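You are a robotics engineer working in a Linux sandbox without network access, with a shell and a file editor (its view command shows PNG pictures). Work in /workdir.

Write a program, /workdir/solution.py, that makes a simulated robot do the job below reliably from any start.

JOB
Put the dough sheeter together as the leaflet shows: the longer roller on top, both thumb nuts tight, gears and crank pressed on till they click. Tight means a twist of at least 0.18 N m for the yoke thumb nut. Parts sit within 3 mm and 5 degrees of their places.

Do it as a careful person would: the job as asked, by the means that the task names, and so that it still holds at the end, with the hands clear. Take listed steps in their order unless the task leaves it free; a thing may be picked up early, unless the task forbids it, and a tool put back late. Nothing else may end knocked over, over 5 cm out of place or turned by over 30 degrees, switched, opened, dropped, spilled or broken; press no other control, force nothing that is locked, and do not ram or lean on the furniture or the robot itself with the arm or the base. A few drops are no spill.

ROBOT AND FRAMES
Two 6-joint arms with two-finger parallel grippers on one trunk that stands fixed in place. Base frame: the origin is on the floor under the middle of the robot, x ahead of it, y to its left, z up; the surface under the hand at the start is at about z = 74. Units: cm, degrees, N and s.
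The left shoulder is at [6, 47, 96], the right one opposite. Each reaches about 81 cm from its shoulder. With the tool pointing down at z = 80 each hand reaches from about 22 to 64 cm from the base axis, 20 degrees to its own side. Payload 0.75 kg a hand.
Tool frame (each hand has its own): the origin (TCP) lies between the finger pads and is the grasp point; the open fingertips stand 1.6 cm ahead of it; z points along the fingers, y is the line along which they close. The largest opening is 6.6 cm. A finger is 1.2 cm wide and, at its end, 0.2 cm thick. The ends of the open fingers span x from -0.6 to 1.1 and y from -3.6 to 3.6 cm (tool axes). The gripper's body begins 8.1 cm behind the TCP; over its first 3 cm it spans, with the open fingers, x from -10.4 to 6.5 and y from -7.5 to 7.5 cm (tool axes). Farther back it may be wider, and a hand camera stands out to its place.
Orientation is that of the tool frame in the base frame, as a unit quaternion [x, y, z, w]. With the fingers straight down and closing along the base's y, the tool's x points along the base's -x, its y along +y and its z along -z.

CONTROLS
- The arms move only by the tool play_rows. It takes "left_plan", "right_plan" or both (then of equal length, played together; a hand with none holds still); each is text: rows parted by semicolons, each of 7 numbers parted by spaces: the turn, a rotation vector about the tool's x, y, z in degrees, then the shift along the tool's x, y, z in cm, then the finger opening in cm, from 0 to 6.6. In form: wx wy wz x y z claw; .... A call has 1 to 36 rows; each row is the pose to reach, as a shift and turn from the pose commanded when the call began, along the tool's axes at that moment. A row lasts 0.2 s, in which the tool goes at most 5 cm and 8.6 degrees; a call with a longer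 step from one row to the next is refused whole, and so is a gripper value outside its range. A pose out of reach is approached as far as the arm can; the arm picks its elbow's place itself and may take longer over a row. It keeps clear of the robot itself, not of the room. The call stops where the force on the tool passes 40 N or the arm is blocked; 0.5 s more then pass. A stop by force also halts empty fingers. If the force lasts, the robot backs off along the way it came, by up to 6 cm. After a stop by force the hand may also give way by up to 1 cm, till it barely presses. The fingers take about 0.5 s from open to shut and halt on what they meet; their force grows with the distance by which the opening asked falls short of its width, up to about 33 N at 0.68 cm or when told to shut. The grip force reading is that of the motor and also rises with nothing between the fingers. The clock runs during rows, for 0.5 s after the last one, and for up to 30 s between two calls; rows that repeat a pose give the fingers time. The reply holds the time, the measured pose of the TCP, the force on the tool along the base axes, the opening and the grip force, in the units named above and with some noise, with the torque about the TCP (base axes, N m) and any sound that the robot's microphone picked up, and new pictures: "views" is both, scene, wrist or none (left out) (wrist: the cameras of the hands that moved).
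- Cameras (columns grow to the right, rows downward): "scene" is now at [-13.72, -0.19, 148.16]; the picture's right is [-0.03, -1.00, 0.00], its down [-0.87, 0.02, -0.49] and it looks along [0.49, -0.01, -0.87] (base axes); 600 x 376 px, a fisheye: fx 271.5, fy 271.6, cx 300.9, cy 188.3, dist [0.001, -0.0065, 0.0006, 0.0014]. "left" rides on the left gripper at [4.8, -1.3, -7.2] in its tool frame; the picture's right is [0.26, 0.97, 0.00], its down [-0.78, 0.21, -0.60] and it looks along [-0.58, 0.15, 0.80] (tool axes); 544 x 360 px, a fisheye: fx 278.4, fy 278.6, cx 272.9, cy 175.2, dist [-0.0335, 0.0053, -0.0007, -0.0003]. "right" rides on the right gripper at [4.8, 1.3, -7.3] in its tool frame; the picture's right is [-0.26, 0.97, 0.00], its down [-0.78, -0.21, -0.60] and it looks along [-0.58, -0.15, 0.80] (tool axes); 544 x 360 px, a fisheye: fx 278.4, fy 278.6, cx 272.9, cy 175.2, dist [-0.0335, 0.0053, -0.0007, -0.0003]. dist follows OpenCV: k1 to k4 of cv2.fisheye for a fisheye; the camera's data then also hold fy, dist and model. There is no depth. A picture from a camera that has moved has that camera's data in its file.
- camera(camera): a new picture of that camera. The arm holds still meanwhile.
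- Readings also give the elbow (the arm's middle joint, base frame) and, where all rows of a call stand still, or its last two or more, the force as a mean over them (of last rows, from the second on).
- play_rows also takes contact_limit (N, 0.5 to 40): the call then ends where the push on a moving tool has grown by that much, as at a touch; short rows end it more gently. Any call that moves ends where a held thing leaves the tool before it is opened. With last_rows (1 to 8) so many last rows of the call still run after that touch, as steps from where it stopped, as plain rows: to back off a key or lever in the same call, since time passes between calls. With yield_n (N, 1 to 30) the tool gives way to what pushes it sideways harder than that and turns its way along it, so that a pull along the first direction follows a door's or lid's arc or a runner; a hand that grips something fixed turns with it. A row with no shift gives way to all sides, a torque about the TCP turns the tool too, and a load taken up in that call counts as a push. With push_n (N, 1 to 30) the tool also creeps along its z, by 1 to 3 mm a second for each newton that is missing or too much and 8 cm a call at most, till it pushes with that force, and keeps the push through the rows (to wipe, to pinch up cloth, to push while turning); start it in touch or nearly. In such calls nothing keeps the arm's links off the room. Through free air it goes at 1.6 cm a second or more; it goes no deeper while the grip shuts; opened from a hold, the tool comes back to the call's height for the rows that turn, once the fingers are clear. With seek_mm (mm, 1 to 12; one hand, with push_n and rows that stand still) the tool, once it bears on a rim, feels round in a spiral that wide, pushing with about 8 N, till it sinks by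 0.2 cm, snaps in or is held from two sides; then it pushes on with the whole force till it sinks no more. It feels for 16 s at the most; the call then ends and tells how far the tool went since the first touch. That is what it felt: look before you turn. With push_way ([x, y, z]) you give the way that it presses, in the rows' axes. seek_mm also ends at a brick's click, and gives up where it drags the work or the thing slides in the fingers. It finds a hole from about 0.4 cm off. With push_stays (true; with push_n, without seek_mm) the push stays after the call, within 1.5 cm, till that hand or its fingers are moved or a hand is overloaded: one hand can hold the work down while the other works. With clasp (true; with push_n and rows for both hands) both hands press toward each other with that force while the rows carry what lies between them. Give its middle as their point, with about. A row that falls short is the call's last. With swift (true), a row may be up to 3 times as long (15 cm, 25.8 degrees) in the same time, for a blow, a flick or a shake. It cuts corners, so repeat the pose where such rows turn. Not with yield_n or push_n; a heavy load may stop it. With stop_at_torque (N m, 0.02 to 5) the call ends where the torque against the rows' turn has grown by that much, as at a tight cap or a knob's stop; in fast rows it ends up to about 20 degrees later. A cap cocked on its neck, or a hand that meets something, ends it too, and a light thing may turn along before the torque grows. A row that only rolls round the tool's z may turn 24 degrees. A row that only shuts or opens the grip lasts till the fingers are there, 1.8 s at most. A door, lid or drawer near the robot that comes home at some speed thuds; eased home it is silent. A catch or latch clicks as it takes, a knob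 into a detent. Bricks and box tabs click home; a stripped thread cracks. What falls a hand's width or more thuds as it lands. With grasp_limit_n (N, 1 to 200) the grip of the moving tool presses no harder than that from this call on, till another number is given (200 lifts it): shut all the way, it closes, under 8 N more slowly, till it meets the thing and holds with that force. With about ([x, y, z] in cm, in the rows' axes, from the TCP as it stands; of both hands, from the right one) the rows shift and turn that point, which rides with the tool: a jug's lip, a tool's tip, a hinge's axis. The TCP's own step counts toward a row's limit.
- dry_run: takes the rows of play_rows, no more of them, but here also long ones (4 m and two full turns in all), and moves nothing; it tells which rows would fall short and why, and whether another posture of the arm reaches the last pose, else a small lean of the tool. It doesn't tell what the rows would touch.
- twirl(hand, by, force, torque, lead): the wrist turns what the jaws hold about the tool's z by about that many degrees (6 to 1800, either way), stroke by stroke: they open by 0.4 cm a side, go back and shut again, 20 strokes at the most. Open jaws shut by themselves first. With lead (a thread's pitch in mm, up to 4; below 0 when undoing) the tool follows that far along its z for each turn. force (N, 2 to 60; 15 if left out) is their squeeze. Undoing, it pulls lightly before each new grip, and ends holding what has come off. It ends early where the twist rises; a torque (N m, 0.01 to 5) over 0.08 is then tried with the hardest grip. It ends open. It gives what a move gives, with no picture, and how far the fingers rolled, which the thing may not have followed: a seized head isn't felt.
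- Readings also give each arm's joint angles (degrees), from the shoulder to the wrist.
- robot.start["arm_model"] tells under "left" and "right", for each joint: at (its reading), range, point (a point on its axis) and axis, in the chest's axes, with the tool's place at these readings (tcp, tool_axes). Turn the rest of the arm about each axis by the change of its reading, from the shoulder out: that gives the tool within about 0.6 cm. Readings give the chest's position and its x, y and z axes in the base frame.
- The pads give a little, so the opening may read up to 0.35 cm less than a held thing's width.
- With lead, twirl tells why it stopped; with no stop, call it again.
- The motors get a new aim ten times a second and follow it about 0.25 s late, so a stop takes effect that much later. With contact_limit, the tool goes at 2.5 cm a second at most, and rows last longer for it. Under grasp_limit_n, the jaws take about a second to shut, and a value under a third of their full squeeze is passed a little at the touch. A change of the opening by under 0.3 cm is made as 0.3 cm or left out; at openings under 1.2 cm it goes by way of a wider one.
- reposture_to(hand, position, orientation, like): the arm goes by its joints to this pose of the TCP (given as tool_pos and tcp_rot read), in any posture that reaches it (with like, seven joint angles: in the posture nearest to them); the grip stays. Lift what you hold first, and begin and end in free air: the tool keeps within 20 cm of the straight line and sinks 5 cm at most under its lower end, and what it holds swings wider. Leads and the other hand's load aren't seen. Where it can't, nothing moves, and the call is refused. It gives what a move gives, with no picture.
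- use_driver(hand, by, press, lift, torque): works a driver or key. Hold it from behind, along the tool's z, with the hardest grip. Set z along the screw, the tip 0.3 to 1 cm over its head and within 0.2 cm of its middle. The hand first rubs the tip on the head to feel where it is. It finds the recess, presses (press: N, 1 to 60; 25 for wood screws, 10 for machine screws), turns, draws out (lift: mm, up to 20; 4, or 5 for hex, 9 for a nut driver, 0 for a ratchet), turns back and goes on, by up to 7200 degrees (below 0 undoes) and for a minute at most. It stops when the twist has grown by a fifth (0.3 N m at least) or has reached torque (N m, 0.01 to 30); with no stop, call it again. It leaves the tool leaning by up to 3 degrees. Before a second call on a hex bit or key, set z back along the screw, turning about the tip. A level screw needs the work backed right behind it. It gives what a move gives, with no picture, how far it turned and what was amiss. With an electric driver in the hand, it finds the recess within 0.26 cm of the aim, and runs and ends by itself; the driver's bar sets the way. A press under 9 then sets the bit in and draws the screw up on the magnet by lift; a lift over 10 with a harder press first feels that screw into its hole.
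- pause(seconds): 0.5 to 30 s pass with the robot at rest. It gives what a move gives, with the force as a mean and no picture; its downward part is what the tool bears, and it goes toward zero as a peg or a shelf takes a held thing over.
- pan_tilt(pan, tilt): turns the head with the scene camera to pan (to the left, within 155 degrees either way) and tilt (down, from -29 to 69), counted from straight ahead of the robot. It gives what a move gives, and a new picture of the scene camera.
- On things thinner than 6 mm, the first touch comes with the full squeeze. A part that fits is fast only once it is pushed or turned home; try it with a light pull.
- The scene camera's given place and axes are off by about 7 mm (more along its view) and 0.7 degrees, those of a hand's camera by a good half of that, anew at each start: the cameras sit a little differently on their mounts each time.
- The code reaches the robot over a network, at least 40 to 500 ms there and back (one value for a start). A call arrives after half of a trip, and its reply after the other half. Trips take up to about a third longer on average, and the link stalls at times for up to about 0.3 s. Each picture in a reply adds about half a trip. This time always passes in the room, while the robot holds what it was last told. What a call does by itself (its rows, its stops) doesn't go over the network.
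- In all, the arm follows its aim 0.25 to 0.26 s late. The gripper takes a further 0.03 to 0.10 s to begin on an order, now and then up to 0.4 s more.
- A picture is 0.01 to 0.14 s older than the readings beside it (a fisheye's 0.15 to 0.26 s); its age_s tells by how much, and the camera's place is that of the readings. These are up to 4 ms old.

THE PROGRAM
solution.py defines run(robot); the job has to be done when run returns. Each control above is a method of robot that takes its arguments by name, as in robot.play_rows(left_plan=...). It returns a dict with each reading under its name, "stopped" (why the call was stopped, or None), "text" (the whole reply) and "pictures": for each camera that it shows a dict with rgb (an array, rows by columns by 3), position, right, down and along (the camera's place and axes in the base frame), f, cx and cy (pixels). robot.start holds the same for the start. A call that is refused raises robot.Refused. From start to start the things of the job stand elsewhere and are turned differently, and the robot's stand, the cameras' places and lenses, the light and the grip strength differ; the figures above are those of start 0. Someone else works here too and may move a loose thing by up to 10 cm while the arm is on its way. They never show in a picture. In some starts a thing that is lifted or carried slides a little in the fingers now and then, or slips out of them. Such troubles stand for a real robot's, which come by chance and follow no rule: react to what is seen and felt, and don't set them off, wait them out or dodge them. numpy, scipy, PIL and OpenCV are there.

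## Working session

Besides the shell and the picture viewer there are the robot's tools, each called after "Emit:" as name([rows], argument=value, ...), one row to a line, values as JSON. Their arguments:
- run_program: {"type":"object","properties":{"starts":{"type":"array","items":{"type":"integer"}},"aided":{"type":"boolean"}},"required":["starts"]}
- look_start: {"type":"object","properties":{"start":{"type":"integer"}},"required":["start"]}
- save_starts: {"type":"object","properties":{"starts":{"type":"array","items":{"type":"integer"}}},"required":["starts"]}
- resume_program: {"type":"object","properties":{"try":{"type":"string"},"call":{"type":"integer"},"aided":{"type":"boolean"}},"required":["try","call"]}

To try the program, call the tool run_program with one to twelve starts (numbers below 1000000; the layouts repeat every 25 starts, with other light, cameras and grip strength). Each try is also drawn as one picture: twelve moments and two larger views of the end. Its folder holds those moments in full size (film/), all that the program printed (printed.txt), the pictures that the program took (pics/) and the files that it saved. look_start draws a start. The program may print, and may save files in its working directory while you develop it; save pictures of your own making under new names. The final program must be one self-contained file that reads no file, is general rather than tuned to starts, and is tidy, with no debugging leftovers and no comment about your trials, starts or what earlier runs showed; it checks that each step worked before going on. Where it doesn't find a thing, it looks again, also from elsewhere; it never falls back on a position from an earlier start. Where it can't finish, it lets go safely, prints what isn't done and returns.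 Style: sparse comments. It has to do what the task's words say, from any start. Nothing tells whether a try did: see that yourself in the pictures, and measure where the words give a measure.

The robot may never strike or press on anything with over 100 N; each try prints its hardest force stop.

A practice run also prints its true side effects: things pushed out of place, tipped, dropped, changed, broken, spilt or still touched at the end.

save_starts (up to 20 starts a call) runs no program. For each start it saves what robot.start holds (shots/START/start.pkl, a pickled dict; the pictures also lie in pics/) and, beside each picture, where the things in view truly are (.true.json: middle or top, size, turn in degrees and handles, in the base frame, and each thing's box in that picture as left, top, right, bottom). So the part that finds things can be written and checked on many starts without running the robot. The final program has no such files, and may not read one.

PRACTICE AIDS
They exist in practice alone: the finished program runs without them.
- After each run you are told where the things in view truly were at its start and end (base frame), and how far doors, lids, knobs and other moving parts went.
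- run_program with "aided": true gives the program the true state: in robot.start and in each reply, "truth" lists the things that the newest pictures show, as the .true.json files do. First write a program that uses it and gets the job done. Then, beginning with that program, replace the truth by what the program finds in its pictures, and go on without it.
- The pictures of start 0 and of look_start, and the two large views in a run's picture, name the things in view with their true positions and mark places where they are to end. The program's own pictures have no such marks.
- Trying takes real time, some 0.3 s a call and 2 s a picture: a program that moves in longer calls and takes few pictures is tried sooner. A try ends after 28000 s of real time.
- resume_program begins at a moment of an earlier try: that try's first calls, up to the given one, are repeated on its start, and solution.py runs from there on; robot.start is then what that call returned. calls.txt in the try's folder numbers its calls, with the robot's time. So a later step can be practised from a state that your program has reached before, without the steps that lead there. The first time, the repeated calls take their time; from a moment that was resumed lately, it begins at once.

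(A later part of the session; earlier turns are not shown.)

View /workdir/tmp/a.png

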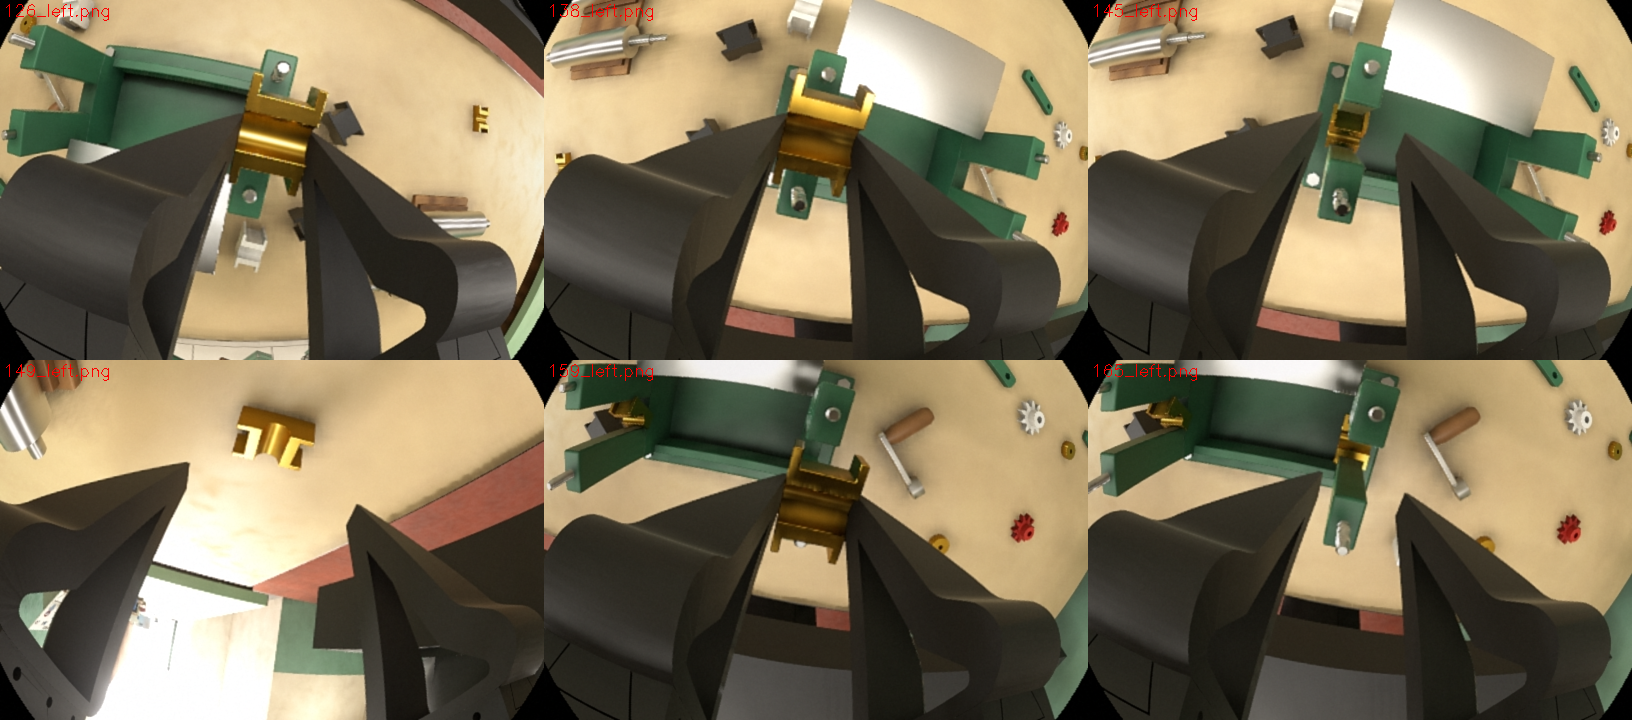

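View /workdir/runs/059_start173/film.png

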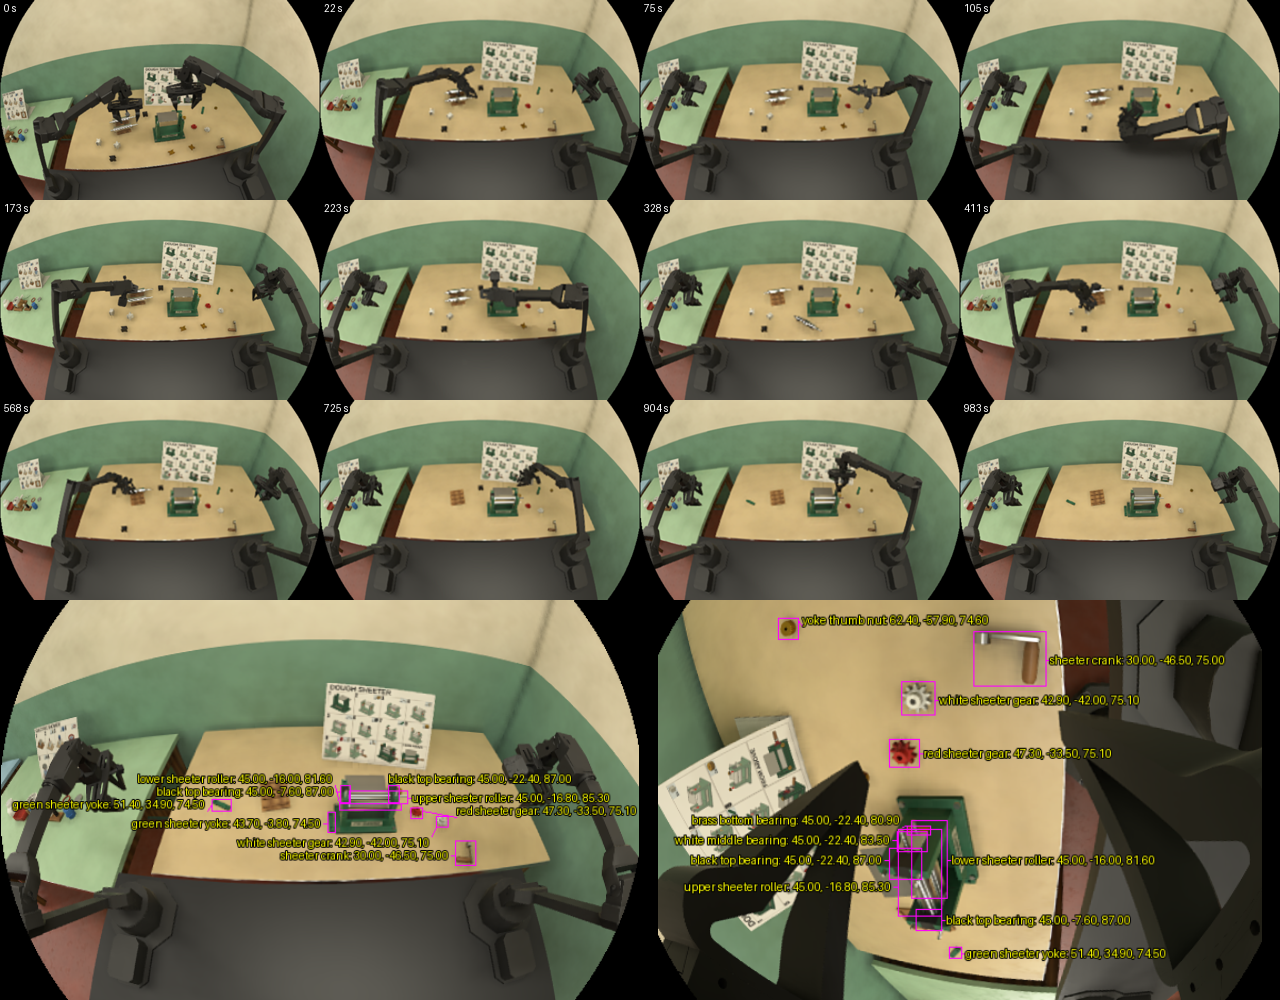

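```bash
cd /workdir/dev; ls ../runs/059_start173/pics/*.png | xargs -n1 basename | sed 's/.png//' | tr '\n' ' '; echo; awk '{printf "%s:%s:%s ", $1,int($2),substr($4,1,3)}' ../runs/059_start173/calls.txt | tr ' ' '\n' | grep -v pla | tr '\n' ' '
```

```text
000_left 000_right 000_scene 006_scene 009_left 014_left 017_left 019_left 022_left 024_left 027_left 031_right 034_right 036_right 039_right 043_right 046_right 049_right 052_scene 054_right 057_right 060_right 064_left 066_left 067_scene 069_left 073_right 076_left 080_right 085_right 087_right 099_right 101_right 103_right 108_right 112_right 118_right 123_left 128_left 134_left 139_right 147_right 149_right 160_right 165_left 171_left 177_left 181_right 185_right 187_right 196_right 199_left 201_left 203_left 208_left 214_left 218_right 222_right 224_right 236_right 239_left 244_left 250_left 253_right 260_right 262_right 274_right 276_right 287_right 289_right 295_right 297_right 308_right 311_right 315_right 323_right 327_left 331_left 332_left 334_left 339_left 340_scene 344_right 350_left 353_left 361_left 367_left 371_right 375_right 378_right 389_right 392_right 396_right 399_scene 402_right 
1:2:rep 3:6:rep 5:10:pan 7:16:cam 10:27:cam 12:32:cam 14:36:cam 16:43:cam 18:45:cam 20:52:cam 23:66:cam 25:74:cam 27:77:cam 29:83:cam 32:92:cam 34:98:cam 36:105:cam 38:136:pan 40:140:cam 42:145:cam 44:153:cam 47:163:cam 49:170:cam 50:173:pan 52:177:cam 55:185:cam 58:193:cam 61:203:cam 65:210:cam 67:216:cam 77:236:cam 79:241:cam 81:248:cam 85:256:cam 88:268:cam 94:279:cam 98:302:cam 102:309:cam 108:322:cam 112:342:cam 119:354:cam 121:361:cam 131:381:cam 135:400:cam 140:411:cam 146:424:cam 149:436:cam 153:443:cam 155:449:cam 163:462:cam 166:473:cam 168:477:cam 170:480:cam 174:489:cam 180:504:cam 183:516:cam 187:524:cam 189:531:cam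 200:547:cam 203:563:cam 207:573:cam 213:585:cam 216:598:cam 222:608:cam 224:612:cam 235:632:cam 237:634:cam 248:653:cam 250:658:cam 255:666:cam 257:674:cam 268:689:cam 270:724:cam 274:731:cam 282:757:cam 285:769:cam 289:776:cam 290:776:cam 292:796:cam 296:807:cam 297:810:pan 301:826:cam 307:839:cam 310:851:cam 317:862:cam 323:874:cam 327:890:cam 331:898:cam 333:904:cam 344:918:cam 347:928:cam 351:935:cam 354:945:pan 355:946:rep 357:949:cam 
```

```bash
cd /workdir; ls; ls runs | tail -20; wc -l src/*.py
```

```text
dev
pics
runs
shots
solution.py
src
start0
tmp
058_start165
058_start166
058_start167
058_start168
058_start169
058_start170
058_start171
058_start179
059_start172
059_start173
059_start174
059_start175
059_start176
059_start177
059_start178
059_start180
059_start181
059_start182
059_start183
059_start184
   173 src/10_space.py
   185 src/20_shapes.py
   184 src/30_sight.py
   209 src/40_arm.py
   224 src/50_room.py
    98 src/55_calib.py
   290 src/60_kinds.py
   230 src/65_spot.py
   112 src/70_cell.py
   241 src/71_survey.py
   213 src/72_plan.py
   119 src/73_push.py
   242 src/80_handle.py
   147 src/81_rake.py
    95 src/82_nuts.py
    92 src/83_check.py
   190 src/85_job.py
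  3044 total
```

```bash
cd /workdir; cat src/83_check.py; cat src/85_job.py
```

```text
# ---------------------------------------------------------------- checking a seat

class Checking(Raking):
    def colour_of(self, view, arm, part, others):
        """How much of what the picture should show of a part has its colour."""
        glance = self.glance(view, arm)
        if glance is None:
            return 0
        pixels = np.argwhere(glance.silhouette(part.kind.painted, part.pose))[:, ::-1]
        pixels = pixels[view.inside(pixels)][::len(pixels) // 300 + 1]
        if not len(pixels):
            return 0
        reach = norm(part.centre - view.eye) + np.linspace(-1, 1, 100) * part.kind.shape.radius
        points = view.eye + view.rays(pixels)[:, None] * reach[:, None]
        inside = part.kind.solid.nearest(carry(inverse(part.pose), points)) < 0
        shown = inside.any(1) & ~view.hidden(points[np.arange(len(points)), inside.argmax(1)], others)
        return view.lookup(glance.shares[part.kind.colour], pixels[shown]).sum() / (shown.sum() + 5)

    def read_seat(self, view, arm, part):
        """The pose of a part in its seat, or on the way into it, if the picture plainly shows it there."""
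        seat, shape = part.seat, part.kind.shape
        log_view(self, view, arm, part, 'seated')  # dbg
        tweak = self.frame_near(view, seat) @ inverse(self.frame)
        others = [(other, tweak @ T) for other, T in self.scenery([part])]
        axes = tweak @ self.frame @ shift(seat.pose[:3, 3])
        along = np.abs(seat.way)
        swings = turns_about(Z, 30) if seat.kind.name == 'crank' else [EYE]
        steps = lattice(np.arange(-0.75, seat.depth + 0.3, 0.15), np.arange(-16, 17, 4) if seat.snaps else [0])
        moves = axes @ twist(np.c_[-steps[:, :1] * seat.way, steps[:, 1:] * along]) @ inverse(axes)
        spread = np.r_[0.04 + 0.16 * along, 0.7 + 4 * seat.snaps * along]
        guesses = [T for swing in swings
                   for T in rank_moves(view, shape, tweak @ part.home @ swing, moves, others, keep=max(3 // len(swings), 1))]
        fits = [fit_edges([view], shape, T, spread, axes, others, (4, 3, 2)) for T in [tweak @ part.pose, *guesses]]
        fit = max(fits, key=lambda fit: fit.quality + 0.08 * (fit is fits[0]))
        colour = self.colour_of(view, arm, Part(part.kind, fit.pose), others)
        say('  seated', fit.quality, fit.support, colour, 'short', self.shortfall(seat, inverse(tweak) @ fit.pose))  # dbg
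        if fit.support > 25 and (fit.quality > 0.66 or fit.quality + colour ** 2 / 2 > 0.8):
            return inverse(tweak) @ fit.pose
        return None

    def shortfall(self, seat, pose):
        middle = seat.kind.shape.centre * (Z if seat.snaps else 1)
        return (carry(seat.pose, middle) - carry(inverse(self.frame) @ pose, middle)) @ seat.way

    def view_seat(self, part, way):
        """Brings a camera to where it sees best how far a seated part lies along a way. Returns the arm."""
        shape, others, fingers, choices = part.kind.shape, self.scenery([part]), fingers_shape(OPEN), []
        for arm in self.arms:
            for q in self.viewpoints(arm, np.tile(part.centre, (1500, 1)), (16, 26), lowest=15)[:25]:
                tool = arm.chain.tool(q)
                view = arm.lens.copy(tool @ arm.mount, None)
                view.screens = [(fingers, tool)]
                *_, rate, weights = view.edges(shape, part.pose, others)
                choices.append((np.abs(rate @ self.frame[:3, :3] @ way) @ weights / (15 + travel(arm.q, q)), arm, q))
        if not choices:
            raise Setback(f'the {part.seat.name} cannot be looked at')
        _, arm, q = max(choices, key=lambda choice: choice[0])
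        self.go(arm, q, OPEN)
        return arm

    def seated(self, part, arm=None, thread=1):
        """Looks whether a part is down in its seat, a nut but for its thread. One that is not there at all is lost."""
        seat, stuck = part.seat, []
        for look in range(5):
            arm = arm if arm and not look else self.view_seat(part, seat.way)
            pose = self.read_seat(arm.look(), arm, part)
            if pose is None:
                continue
            if part.clicked or (self.shortfall(seat, pose) < 0.38 + thread * seat.thread and not seat.snaps):
                part.pose = part.pose @ spin(Z, seat.snaps * untwist(inverse(part.pose) @ pose)[5])
                return True
            stuck.append(pose)
            if len(stuck) == 2:
                part.pose = pose
                return False
        if part.clicked:
            return True
        self.forget(part)
        raise Setback(f'the {seat.name} is not in its seat')

    def take_back(self, part):
        """Draws a stuck part out again."""
        seat, planner, turns = part.seat, Planner(self, part), part.kind.turns
        out = -(seat.depth + 3 - self.shortfall(seat, part.pose)) * self.frame[:3, :3] @ seat.way
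        site = Site(part.pose @ turns, np.zeros(len(turns)), seat, np.tile(out, (len(turns), 1)))
        stance = planner.search([site, *planner.relay_sites(80), seat_site(seat, self.frame)], part.kind.grips)[1]
        if stance is None:
            raise Setback(f'the {seat.name} is stuck out of reach')
        self.go(stance.arm, stance.arm.chain.joints(stance.clear), self.widest(part, stance))
        self.take(part, stance)


# ---------------------------------------------------------------- the job

class Assembly(Checking):
    def pick_up(self, seat):
        """Ends with a part for the seat in a hand."""
        for _ in range(8):
            self.look_for(self.kinds.values(), min(self.patience, 6))
            self.patience = 6 * self.complete()
            if not any(part.certain for part in self.loose(seat.kind)):
                self.look_for([seat.kind], 15)
            plans = [(Planner(self, part).fetch(seat), part) for part in self.loose(seat.kind) if part.certain]
            if not plans:
                self.doubt = self.top.astype(float)
                raise Setback(f'no {seat.kind.name} was found')
            plans.sort(key=lambda plan: plan[0][0])
            # A yoke that lies awkwardly goes first, while the other can still serve as a rake.
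            (cost, first, _), part = plans[-1 if seat.kind.name == 'yoke' and plans[-1][0][0] > 2 * RELAY_COST else 0]
            if part.kind.colour != 'steel' and min(cost, 80) > AWKWARD + 10 * self.raked.count(seat):
                self.raked.append(seat)
                if self.rake_out(part):
                    continue
            if first is None:
                raise Setback(f'the {seat.kind.name} cannot be reached')
            say(seat.name, 'cost', cost, first.arm.hand, 'direct' if _.site.seat else 'relay', part.centre, 't', self.robot.t, 'call', self.robot.n)  # dbg
            ready = self.hover(part, first)
            if ready:
                return self.take(*ready)
            if not any(norm(other.centre - part.centre) > 0.8 for other in self.loose(seat.kind)):
                self.mishaps.append(first.tool)
        raise Setback(f'no {seat.kind.name} could be taken up')

    def bring(self, seat):
        """Ends with a part for the seat in a hand, just before the seat."""
        if any(part.kind is not seat.kind for part in self.held.values()):
            self.lay_aside()
        for _ in range(8):
            if not self.held:
                self.pick_up(seat)
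            (arm, part), = self.held.items()
            stance = Planner(self, part).onward(arm, seat)
            if not stance.site.seat:
                self.lay(stance)
                continue
            self.move(arm, arm.chain.joints(stance.clear), rest=2)
            view = arm.look()
            if self.check_hold(arm, view):
                return Approach(arm, part, stance, self.frame_near(view, seat), self.frame)
        raise Setback(f'the {seat.name} could not be brought to the frame')

    def put_in(self, approach):
        arm, part, seat = approach.arm, approach.part, approach.seat
        say('  short', approach.short, 'z', arm.tool[:3, 2], arm.hand)  # dbg
        part.seat, part.home = seat, shift(seat.thread * Z) @ self.frame @ approach.home
        arm.way_out = approach.tool(seat.depth + 2)
        self.mishaps.append(approach.tool(approach.short))
        approach.line_up(seat.catches[0])
        for catch in seat.catches:
            approach.feel_past(catch)
        if seat.snaps:
            approach.press_home()
        elif not seat.thread:
            approach.lower()
        say('  down', approach.left, approach.offset, arm.reading('wrist_force'))  # dbg
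        self.mishaps.pop()
        self.let_go(arm, arm.width + 0.6)
        part.pose = part.home
        if abs(arm.tool[:3, 1] @ self.frame[:3, :3] @ seat.way) > 0.15:
            arm.way_out = arm.way_out @ shift(-2.5 * Z)
            arm.slide(arm.tool @ shift(-2.5 * Z))
        arm.back_out()
        if not self.seated(part, arm):
            raise Setback(f'the {seat.name} is not down in its seat')

    def tighten(self, nut):
        home = self.frame @ nut.seat.pose
        turning = Turning(*best_stroke(self, nut, home))
        arm, above = turning.arm, shift(3 * Z) @ turning.tools[0]
        say('tighten', arm.hand, above[:3, 2], turning.angles[-1])  # dbg
        self.go(arm, arm.chain.joints(above), NUT_OPENING)
        pose = self.read_seat(arm.look(), arm, nut)
        height, twists = self.shortfall(nut.seat, nut.pose if pose is None else pose), [0, 0]
        arm.way_out = above
        for _ in range(int(8 + 12 * 360 / turning.angles[-1])):
            turned, resisted = turning.run_down(height)
            height -= PITCH * turned / 360
            nut.pose = shift(max(height, 0) * Z) @ home
            if height < (0.3 if resisted else -0.25):
                twists = sorted(twists + turning.twist_home())
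            if twists[-2] > TIGHT or twists[-1] > 1.25 * TIGHT or height < -0.45:
                break
        arm.back_out()
        most = twists[-1]
        if most > TIGHT:
            nut.pose = home
        down, name = self.seated(nut, arm, thread=0), nut.seat.name
        if down and most < 0.15:
            nut.pose = home @ flips(1.2)[1]
            self.take_back(nut)
            raise Setback(f'the {name} spins freely and has to be turned over')
        if not (down and most > TIGHT):
            raise Setback(f'the {name} is not tight on its yoke')

    def hang_crank(self):
        """Wide open fingers close gently on the crank's handle, a little nearer to plumb than it stands, till it hangs."""
        crank = self.occupant(self.seats[-1])
        plumb, aim = self.frame @ crank.seat.pose @ spin(Z, -90), None
        grips = Grips(np.vstack([grip_poses([6, 0, 4], s * Y, -Z, TILTS, 0) for s in SIDES]), OPEN - SPARE, 0)
        for _ in range(8):
            arm = self.view_seat(crank, X)
            pose = self.read_seat(arm.look(), arm, crank)
            if pose is None:
                continue
            swing = untwist(inverse(plumb) @ pose)[5]
            crank.pose = plumb @ spin(Z, swing)
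            note('  swing', swing)  # dbg
            if abs(swing) < 3.8:
                return
            aim = np.clip(0 if aim is None else aim - swing, swing - 15, swing + 15)
            planner, site = Planner(self, crank), Site(plumb[None] @ spin(Z, aim), np.zeros(1))
            stance = min((planner.stance(arm, site, grip) for arm in self.arms for grip in grips), key=lambda stance: stance.cost)
            if stance.arm is None:
                break
            self.go(stance.arm, stance.arm.chain.joints(stance.clear), OPEN)
            self.reach_round(crank, stance)
            stance.arm.grip(0, force=5)
            say('  handle', stance.arm.width, err(stance.arm, stance.tool))  # dbg
            stance.arm.grip(OPEN)
            self.mishaps.pop()
            stance.arm.back_out()
        raise Setback('the crank does not hang straight down')

    def fit(self, seat):
        if seat.name == 'red gear':
            mate = self.occupant(self.seats[self.seats.index(seat) - 1])
            phase = untwist(inverse(self.frame @ mate.seat.pose) @ mate.pose)[5]
            seat.turns = spin(Z, 18 - phase) @ turns_about(Z, 36)
        part = self.occupant(seat)
        if part and not self.seated(part):
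            self.take_back(part)
        if not self.occupant(seat):
            self.put_in(self.bring(seat))
        if seat.thread:
            self.tighten(self.occupant(seat))

    def persist(self, step, *arguments, tries=7):
        """Repeats a step until it has worked. A picture or plan that cannot be worked out counts as a setback too."""
        for left in reversed(range(tries)):
            try:
                self.recover()
                return step(*arguments)
            except (Setback, self.robot.Refused, ValueError, LookupError, cv2.error) as setback:
                note('SETBACK', *[a.name for a in arguments], str(setback).split(';')[0][-70:], 'call', self.robot.n)  # dbg
                isinstance(setback, Setback) or note('ODD', __import__('traceback').format_exc()[-600:])  # dbg
                if not left:
                    raise Setback(str(setback)) from None

    def assemble(self):
        if self.calibration is None:
            self.persist(self.set_up, tries=3)
        for seat in self.seats:
            if seat not in self.done:
                keep(self, f's{self.seats.index(seat)}')  # dbg
                if seat.name == 'left yoke':
                    with contextlib.suppress(Setback):
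                        self.persist(self.gather, tries=3)
                self.persist(self.fit, seat)
                self.done.append(seat)
        self.persist(self.hang_crank, tries=2)

    def clear_hands(self):
        """Lays down what a hand still holds, and draws both arms back."""
        self.lay_aside()
        for arm in self.arms:
            self.park(arm)


def run(robot):
    job = Assembly(robot)
    try:
        job.assemble()
        print('The dough sheeter is put together.')
    except Setback as setback:
        undone = ', '.join(seat.name for seat in job.seats if seat not in job.done) or 'turning the crank down'
        print(f'Stopped, since {setback}. Not done: {undone}.')
    try:
        job.persist(job.clear_hands, tries=4)
    except Setback as setback:
        print(f'The hands are not clear: {setback}.')
```

```bash
cd /workdir; cat src/80_handle.py; cat src/81_rake.py
```

```text
# ---------------------------------------------------------------- taking, laying down, putting in

class Handling(Survey):
    def widest(self, part, stance):
        """The widest opening, up to a generous one, with which the hand gets to the part."""
        obstacles, way, width = self.obstacles(but=[part]), glide(stance.clear, stance.tool, 1.0), float(stance.grip.widths)
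        spares = [s for s in (2.4, 1.8, 1.2) if width + s <= OPEN]
        return width + next((s for s in spares if obstacles.hand_gap(hand_body(round(width + s, 1)), way, 0.3).min() > 0.12), SPARE)

    def hover(self, part, stance):
        """Looks at a part from where its taking begins. Returns part and stance as they now are, if they still serve."""
        arm = stance.arm
        self.go(arm, arm.chain.joints(stance.clear), self.widest(part, stance))
        found = self.observe(arm.look(), arm, part)
        say('  hover', found and untwist(inverse(shift(part.centre)) @ found.pose @ inverse(part.pose) @ shift(part.centre)), found and found.clarity, len(self.parts))  # dbg
        if found is None or norm(found.centre - part.centre) > 0.8:
            return None
        poses = found.pose @ found.kind.turns
        pose = poses[norm(poses - stance.pose, axis=(1, 2)).argmin()]
        fresh = Planner(self, found).stance(arm, Site(pose[None], np.zeros(1)), stance.grip)
        if fresh.pose is None or norm((fresh.clear - stance.clear)[:3, 3]) > 2:
            return None
        return found, fresh

    def reach_round(self, part, stance):
        """Brings the open fingers round a part. The stance counts as a mishap until the caller takes that back."""
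        arm = stance.arm
        arm.way_out = stance.clear
        self.mishaps.append(stance.tool)
        arm.slide(stance.tool, pace=1.2, contact_limit=20)
        arm.settle(stance.tool, [0.15, 0.15, 0.1, 2, 2, 2], tries=3)
        say('  at part', err(arm, stance.tool), 'open', arm.opening)  # dbg
        if norm(carry(arm.tool, TIP) - carry(stance.tool, TIP)) > 0.5:
            raise Setback(f'the fingers did not get round the {part.kind.name}')

    def take(self, part, stance):
        arm, opening = stance.arm, self.widest(part, stance)
        if abs(opening - arm.opening) > 0.1:
            arm.grip(opening)
        self.reach_round(part, stance)
        if stance.grip.costs >= MAKESHIFT:
            arm.grip(0, force=6)
        arm.grip(0)
        say('  width', arm.width, 'of', stance.grip.widths, 'z', arm.tool[:3, 2], arm.reading('wrist_force'))  # dbg
        if arm.width < 0.15 or abs(arm.width + 0.1 - stance.grip.widths) > (0.45 if stance.grip.costs < MAKESHIFT else 1.3):
            arm.grip(opening)
            raise Setback(f'the {part.kind.name} is not gripped as meant')
        self.mishaps.pop()
        part.seat, part.clicked = None, False
        centring = shift(-carry(inverse(arm.tool) @ stance.tool, TIP)[1] * Y)
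        part.grasp, self.held[arm], arm.load = centring @ inverse(arm.tool) @ part.pose, part, part.kind.weight
        if stance.grip.widths - arm.width > 0.55:
            part.grasp = part.kind.squeezed(part.grasp, arm.width)
        if shoulder_torque(arm.chain.joints(np.array([stance.tool, stance.clear])), arm.load).max() > LIFT_LIMIT:
            self.heave(arm)
        else:
            arm.back_out(pace=1.5)
        self.check_hold(arm, arm.look())

    def heave(self, arm):
        """Lifts a load that lies too far out for the shoulder: the elbow raises it and the wrist draws it in."""
        obstacles, body = self.obstacles(), self.body(arm)
        bent = arm.q - min(11, arm.q[2] - 21) * np.eye(6)[2]
        raised = arm.chain.joints(shift((arm.chain.links(bent)[3] - arm.chain.links(arm.q)[3])[:3, 3]) @ arm.tool)
        q = raised + self.rng.uniform([0, 0, -4, -30, 0, -30], [0, 0, 25, 30, 75, 30], (600, 6))
        q = q[slack(q) > 2]
        costs = np.maximum(shoulder_torque(q, arm.load), LIFT_LIMIT - 0.4) + 0.002 * norm(q - raised, axis=1)
        path = next((way for way in (joint_line(raised, end) for end in q[costs.argsort()])
                     if obstacles.gap(arm.chain, body, way[::-1], 1.3).min() > 1.2), [raised])
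        say('  heave', arm.q, raised, path[-1], shoulder_torque(np.array([arm.q, path[-1]]), arm.load))  # dbg
        arm.follow(np.vstack([joint_line(arm.q, raised), path]), pace=1.5, rest=2)
        arm.way_out = None

    def check_hold(self, arm, view):
        """Whether the held part still sits in the fingers as it did; its grasp is brought up to date."""
        part, tips = self.held[arm], arm.tool @ shift(TIP)
        shape, expected, others = part.kind.shape, arm.tool @ part.grasp, self.scenery()
        log_view(self, view, arm, None, 'hold')  # dbg
        if arm.width < 0.15:
            raise Setback(f'the {part.kind.name} is not in the fingers')
        firm = fit_edges([view], shape, expected, [0.05, 0.03, 0.02, 0.3, 0.3, 0.6], tips, others, (4, 3, 2))
        moves = tips @ twist(lattice(np.arange(-0.8, 0.81, 0.1), [0], np.arange(-0.3, 1.01, 0.1), [0], np.arange(-42, 43, 6), [0])) @ inverse(tips)
        fits = []
        for guess in tips @ spin(Y, np.array([0, 60, -60, 120, -120, 180])) @ inverse(tips) @ expected:
            fits += [fit_edges([view], shape, T, [0.15, 0.04, 0.15, 1, 5, 1], tips, others, (4, 3, 2))
                     for T in [guess] + rank_moves(view, shape, guess, moves, others)]
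            loose = max(fits, key=lambda fit: fit.quality)
            if max(firm.quality, loose.quality) > 0.45:
                break
        slid = loose.quality > 1.2 * firm.quality
        for _ in range(3 * slid):
            loose = max(loose, fit_edges([view], shape, loose.pose, [0.3, 0.04, 0.3, 2, 5, 2], tips, others, (7, 4, 3, 2)),
                        key=lambda fit: fit.quality)
        say('  hold', 'SLID' if slid else '', untwist(inverse(tips) @ firm.pose @ inverse(expected) @ tips), 'q', firm.quality, '| loose', untwist(inverse(tips) @ loose.pose @ inverse(expected) @ tips), loose.quality)  # dbg
        part.pose, part.steady = (loose.pose, loose.quality > 0.52) if slid else (firm.pose, firm.quality > 0.35)
        part.grasp = inverse(arm.tool) @ part.pose
        dbg('hold', view, [(shape, part.pose)], carry(tips, np.zeros(3)), 120)  # dbg
        return part.steady and not slid

    def let_go(self, arm, opening):
        part = self.held.pop(arm)
        part.pose, arm.load = arm.tool @ part.grasp, 0.0
        arm.grip(opening)

    def lay(self, stance):
        arm = stance.arm
        part = self.held[arm]
        self.move(arm, arm.chain.joints(stance.clear))
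        arm.way_out = stance.clear
        arm.slide(shift(0.4 * Z) @ stance.tool, pace=1.2)
        arm.slide(shift(-0.15 * Z) @ stance.tool, pace=0.3)
        say('  laid', stance.pose[:3, 3], err(arm, stance.tool), arm.reading('wrist_force'))  # dbg
        self.let_go(arm, self.widest(part, stance) + 0.1)
        part.pose = shift((TABLE - part.kind.lowest(stance.pose)) * Z) @ stance.pose
        arm.back_out()
        self.observe(arm.look(), arm, part)

    def lay_aside(self):
        for arm, part in list(self.held.items()):
            self.lay(Planner(self, part).aside(arm))

    def give_up(self, arm):
        """Opens the hand. A part that was entering its seat is looked for there first, any other on the table."""
        part = self.held[arm]
        self.let_go(arm, arm.width + 0.6)
        if part.seat:
            part.pose = part.home
        else:
            self.forget(part)

    def recover(self):
        """After a setback: backs out into free air. A hand that stays caught lets go."""
        for arm in self.arms:
            for attempt in range(4):
                if arm in self.held and (arm.width < 0.15 or attempt == 2):
                    self.give_up(arm)
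                if arm.way_out is None:
                    break
                try:
                    arm.back_out()
                except Setback:
                    arm.resume()
            arm.way_out = None
        for part in self.held.values():
            part.seat = None

    def frame_near(self, view, seat):
        """The frame's pose as this picture has it, which makes up for what the calibration leaves."""
        about = self.frame @ shift(seat.short_by(seat.catches[0].distance)[:3, 3])
        others = [(part.kind.shape, part.pose) for part in self.parts if part.seat or part in self.held.values()]
        fit = fit_edges([view], self.frame_shape, self.frame, [0.1, 0.1, 0.03, 0.15, 0.15, 0.2], about, others, (4, 3, 2))
        say('  frame', untwist(inverse(about) @ fit.pose @ inverse(self.frame) @ about), 'q', fit.quality, fit.support)  # dbg
        return fit.pose if fit.quality > 0.45 else self.frame


class Approach:
    """A held part on its way into a seat. Distances count back from the seat, twists are in the frame's axes."""

    def __init__(self, arm, part, stance, frame, nominal):
        self.arm, self.part, self.seat, self.frame = arm, part, stance.site.seat, frame
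        planned, centre = inverse(nominal) @ stance.pose, part.kind.shape.centre
        self.short = (carry(self.seat.pose, centre) - carry(planned, centre)) @ self.seat.way
        self.home = shift(self.short * self.seat.way) @ planned
        self.origin = self.seat.pose[:3, 3]

    def tool(self, distance, sway=np.zeros(6)):
        return (self.frame @ shift(self.origin - distance * self.seat.way) @ twist(sway) @ shift(-self.origin)
                @ self.home @ inverse(self.part.grasp))

    @property
    def offset(self):
        """How the part stands off its seat, as a twist."""
        return untwist(shift(-self.origin) @ inverse(self.frame) @ self.arm.tool @ self.part.grasp @ inverse(self.home) @ shift(self.origin))

    @property
    def left(self):
        return -self.offset[:3] @ self.seat.way

    def line_up(self, catch):
        along, before = np.abs(self.seat.way), self.tool(catch.distance + 0.4, catch.lean + np.zeros(6))
        self.arm.slide(before, pace=1.2)
        self.arm.settle(before, np.r_[0.08 + 0.17 * along, 1 - 0.2 * along], self.frame[:3, :3],
                        carry(self.part.grasp @ inverse(self.home), self.origin), tries=3)
        say('  lined up', self.offset)  # dbg

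    def snags(self, catch):
        say('  feel', catch.distance, 'left', self.left, self.offset, self.arm.reading('wrist_force'))  # dbg
        return self.left > catch.distance - catch.sink

    def feel_past(self, catch):
        """Presses on. A part that snags is swayed, then drawn back and offered anew a little to one side.

        On a shaft's end it may skid sideways; it then starts farther back, so that the skid takes it over the shaft.
        """
        turn = np.radians(np.arange(0, 361, 30))
        circle, skid = np.c_[np.cos(turn), np.sin(turn), np.sin(2 * turn)] @ catch.sways, np.zeros(6)
        for aside in [np.zeros(6), *0.17 * circle[[6, 0, 3, 9]]]:
            lean = catch.lean + aside - skid
            if aside.any() or self.left > catch.distance + 0.8:
                self.arm.slide(self.tool(catch.distance + 0.3, lean), pace=0.8, rest=int(aside.any()))
            self.arm.slide(self.tool(catch.distance - catch.press, lean), pace=0.35)
            drift = (self.offset - lean)[:3] * (self.seat.way == 0)
            lean[:3] -= np.clip(drift, -0.3, 0.3)
            for radius in (0.1, 0.18, 0.26)[:2 if aside.any() else 3]:
                if norm(drift) < 0.55 and self.snags(catch):
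                    self.arm.follow(self.arm.chain.joints(self.tool(catch.distance - catch.press, lean + radius * circle)), pace=0.14)
            if not self.snags(catch):
                return
            if norm(drift) > 1 and not self.seat.snaps:
                break
            skid[:3] = 0.2 * unit(drift + 1e-9) * (self.seat.snaps and norm(drift) > 0.55)
        raise Setback(f'the {self.seat.name} does not go in')

    def lower(self):
        """Takes the part down to its seat, or to where it is dropped from."""
        goal = self.short if self.short > 0.1 else -0.25
        for more in (0, 0.4):
            self.arm.slide(self.tool(goal - more), pace=0.7, contact_limit=25)
            if self.left < self.short + 0.35:
                return
        raise Setback(f'the {self.seat.name} does not go down')

    def press_home(self):
        """Pushes straight and ever harder until the part snaps on."""
        arm, way, trim = self.arm, self.frame[:3, :3] @ self.seat.way, np.zeros(3)
        arm.sounds.clear()
        arm.slide(self.tool(0.05), pace=0.5)
        for force in (9, 16, 21, 25, 29, 33, 37):
            if arm.heard('snap', 'click'):
                break
            felt = arm.push(force * way + trim, carry(self.frame, self.origin))
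            say('  press', force, felt, self.offset, arm.sounds)  # dbg
            trim += np.clip(0.5 * (force * way - felt), -2, 2)
        arm.play([arm.slack_aim()])
        self.part.clicked = arm.heard('snap', 'click')
        if not self.part.clicked:
            raise Setback(f'the {self.seat.name} did not click')


def err(arm, goal, pt=TIP): return np.r_[carry(arm.tool, pt) - carry(goal, pt), untwist(arm.tool @ inverse(goal))[3:]]  # dbg


# ---------------------------------------------------------------- raking out a part

AWKWARD = 42
RAKE = Grips(grip_poses([0, -3, 0.3], -X, -Z, np.array([-48])), 1.8, 0)[0]


class Raking(Handling):
    def occupant(self, seat):
        return next((part for part in self.standing() if part.seat is seat), None)

    def effort(self, part):
        """The cost of fetching a part, once the seats before its own are filled."""
        empty = [seat for seat in self.seats if not self.occupant(seat)]
        turn = [seat.kind for seat in empty].index(part.kind)
        return Planner(self, part, empty[:turn]).fetch(empty[turn])[0]

    def latest(self, part, within):
        """What is now known of a loose part."""
        near = [other for other in self.loose(part.kind) if norm(other.centre - part.centre) < within]
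        return min(near, key=lambda other: norm(other.centre - part.centre), default=None)

    def trace(self, part):
        """The same, after a look round if the part has been lost from sight."""
        if not (self.latest(part, 3) or self.look_for([part.kind], 3)):
            self.lay_aside()
            self.look_for([part.kind], 12)
        return self.latest(part, 12)

    def yokes_besides(self, part):
        return [yoke for yoke in self.loose(self.kinds['yoke']) if norm(yoke.centre - part.centre) > 1]

    def pass_over(self, yoke, arm):
        """Lays a yoke where an arm can take it by one end."""
        planner, start = Planner(self, yoke), table_site(yoke.kind, yoke.pose)
        sites = (site for site in planner.relay_sites(60) if planner.stance(arm, site, RAKE).cost < 6)
        relays, grips = planner.relay_sites(12), yoke.kind.grips + planner.makeshift_grips(12000)
        plans = [planner.search([start, *relays, site], grips) for site in itertools.islice(sites, 12)]
        _, first, second = min(plans, key=lambda plan: plan[0], default=(0, None, None))
        ready = first and self.hover(yoke, first)
        if ready:
            self.take(*ready)
            stance = Planner(self, ready[0]).stance(first.arm, second.site, ready[0].grip(first.arm.width))
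            self.lay_aside() if stance.pose is None else self.lay(stance)

    def take_rake(self, arm, part):
        """Ends with a yoke other than the part in that hand, held by one end."""
        self.lay_aside()
        for attempt in range(8):
            self.look_for([self.kinds['yoke']], 6)
            choices = sorted(((Planner(self, yoke).stance(arm, table_site(yoke.kind, yoke.pose), RAKE), yoke)
                              for yoke in self.yokes_besides(part)), key=lambda choice: choice[0].cost)
            if choices and choices[0][0].cost > 15:
                self.pass_over(choices[attempt % len(choices)][1], arm)
            elif choices:
                ready = self.hover(*choices[0][::-1])
                if ready:
                    self.take(*ready)
                    return self.gauge_rake(arm, arm.look())
        raise Setback('no yoke could be taken for a rake')

    def gauge_rake(self, arm, view):
        """Finds how far the yoke stands out of the fingers."""
        rake = self.held[arm]
        fits = [fit_edges([view], rake.kind.shape, T, [0.04, 0.15, 0.08, 0.5, 0.5, 0.5], T, self.scenery(), (4, 3, 2))
                for T in rake.pose @ shift(np.arange(-0.8, 0.81, 0.2)[:, None] * Y)]
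        fit = max(fits, key=lambda fit: fit.quality)
        say('  rake', untwist(inverse(rake.pose) @ fit.pose), fit.quality)  # dbg
        if fit.quality > 0.5:
            rake.pose, rake.grasp = fit.pose, inverse(arm.tool) @ fit.pose

    def next_push(self, part):
        """With the rake in hand if that still helps, else with a yoke in the better hand, else with a finger.

        Also tells whether a yoke has to be taken first.
        """
        pusher, yoke = Pusher(self, part), self.kinds['yoke']
        if not (self.held or self.yokes_besides(part)):
            return pusher.by_finger(), False
        pushes = [pusher.by_rake(arm, yoke, rake.grasp, arm.width) for arm, rake in self.held.items()]
        if not any(push.gain > 1.5 for push in pushes):
            pushes += [pusher.by_rake(arm, yoke, inverse(RAKE.tools), 1.8) for arm in self.arms if arm not in self.held]
        push = max(pushes, key=lambda push: push.gain * (1 + (push.arm in self.held)))
        return push, push.arm not in self.held

    def sweep(self, part, push):
        """Makes the push. Returns the part as it is found afterwards."""
        arm, (above, behind, end, off) = push.arm, push.stops
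        self.go(arm, arm.chain.joints(above), push.opening)
        view = arm.look()
        ready = arm not in self.held or self.check_hold(arm, view)
        self.observe(view, arm)
        if not (ready and self.latest(part, 0.5)):
            return self.trace(part)
        part, arm.way_out = self.latest(part, 0.5), above
        arm.slide(behind, pace=0.8, contact_limit=20)
        arm.settle(behind, [0.2, 0.2, 0.12, 1, 1, 1], tries=2)
        say('  behind', err(arm, behind), arm.reading('wrist_force'))  # dbg
        part.pose = push.pose
        self.forget(part)
        arm.slide(end, pace=0.5, contact_limit=20)
        say('  pushed', err(arm, end), arm.reading('wrist_force'))  # dbg
        arm.way_out = off
        arm.back_out()
        view = arm.look()
        if arm in self.held:
            self.check_hold(arm, view)
        self.observe(view, arm)
        return self.trace(part)

    def helps(self, part, push):
        """Whether a push gains something without making the part harder to grip."""
        if push.gain < 0.3:
            return False
        before, pose, part.pose = self.effort(part), part.pose, push.pose
        after, part.pose = self.effort(part), pose
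        note('  efforts', before, after)  # dbg
        return before > 2 * AWKWARD or after < before + 2

    def rake_out(self, part):
        """Pushes a part out of a spot where it is hard to grip. Tells whether it has set about that."""
        begun = False
        for _ in range(12):
            push, needs_rake = self.next_push(part)
            note('  push', part.kind.name, part.centre, push.gain, needs_rake, push.arm and (push.arm.hand, (push.stops[2] - push.stops[1])[:2, 3], carry(push.pose, part.kind.shape.centre)), 'call', self.robot.n)  # dbg
            if not self.helps(part, push):
                break
            begun = True
            if needs_rake:
                self.take_rake(push.arm, part)
            part = self.trace(part) if needs_rake else self.sweep(part, push)
            if part is None or (not needs_rake and self.effort(part) < AWKWARD - 6):
                break
        self.lay_aside()
        return begun

    def gather(self):
        """Rakes out the parts that are hard to grip, while there still is a yoke to do it with."""
        self.lay_aside()
        for limit in (AWKWARD, 2 * AWKWARD, 2 * AWKWARD):
            self.look_for(self.kinds.values(), 10)
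            awkward = [part for part in self.loose() if part.kind.name != 'roller rest' and self.effort(part) > limit]
            if not awkward:
                return
            for part in filter(None, map(self.trace, awkward)):
                self.rake_out(part)
```

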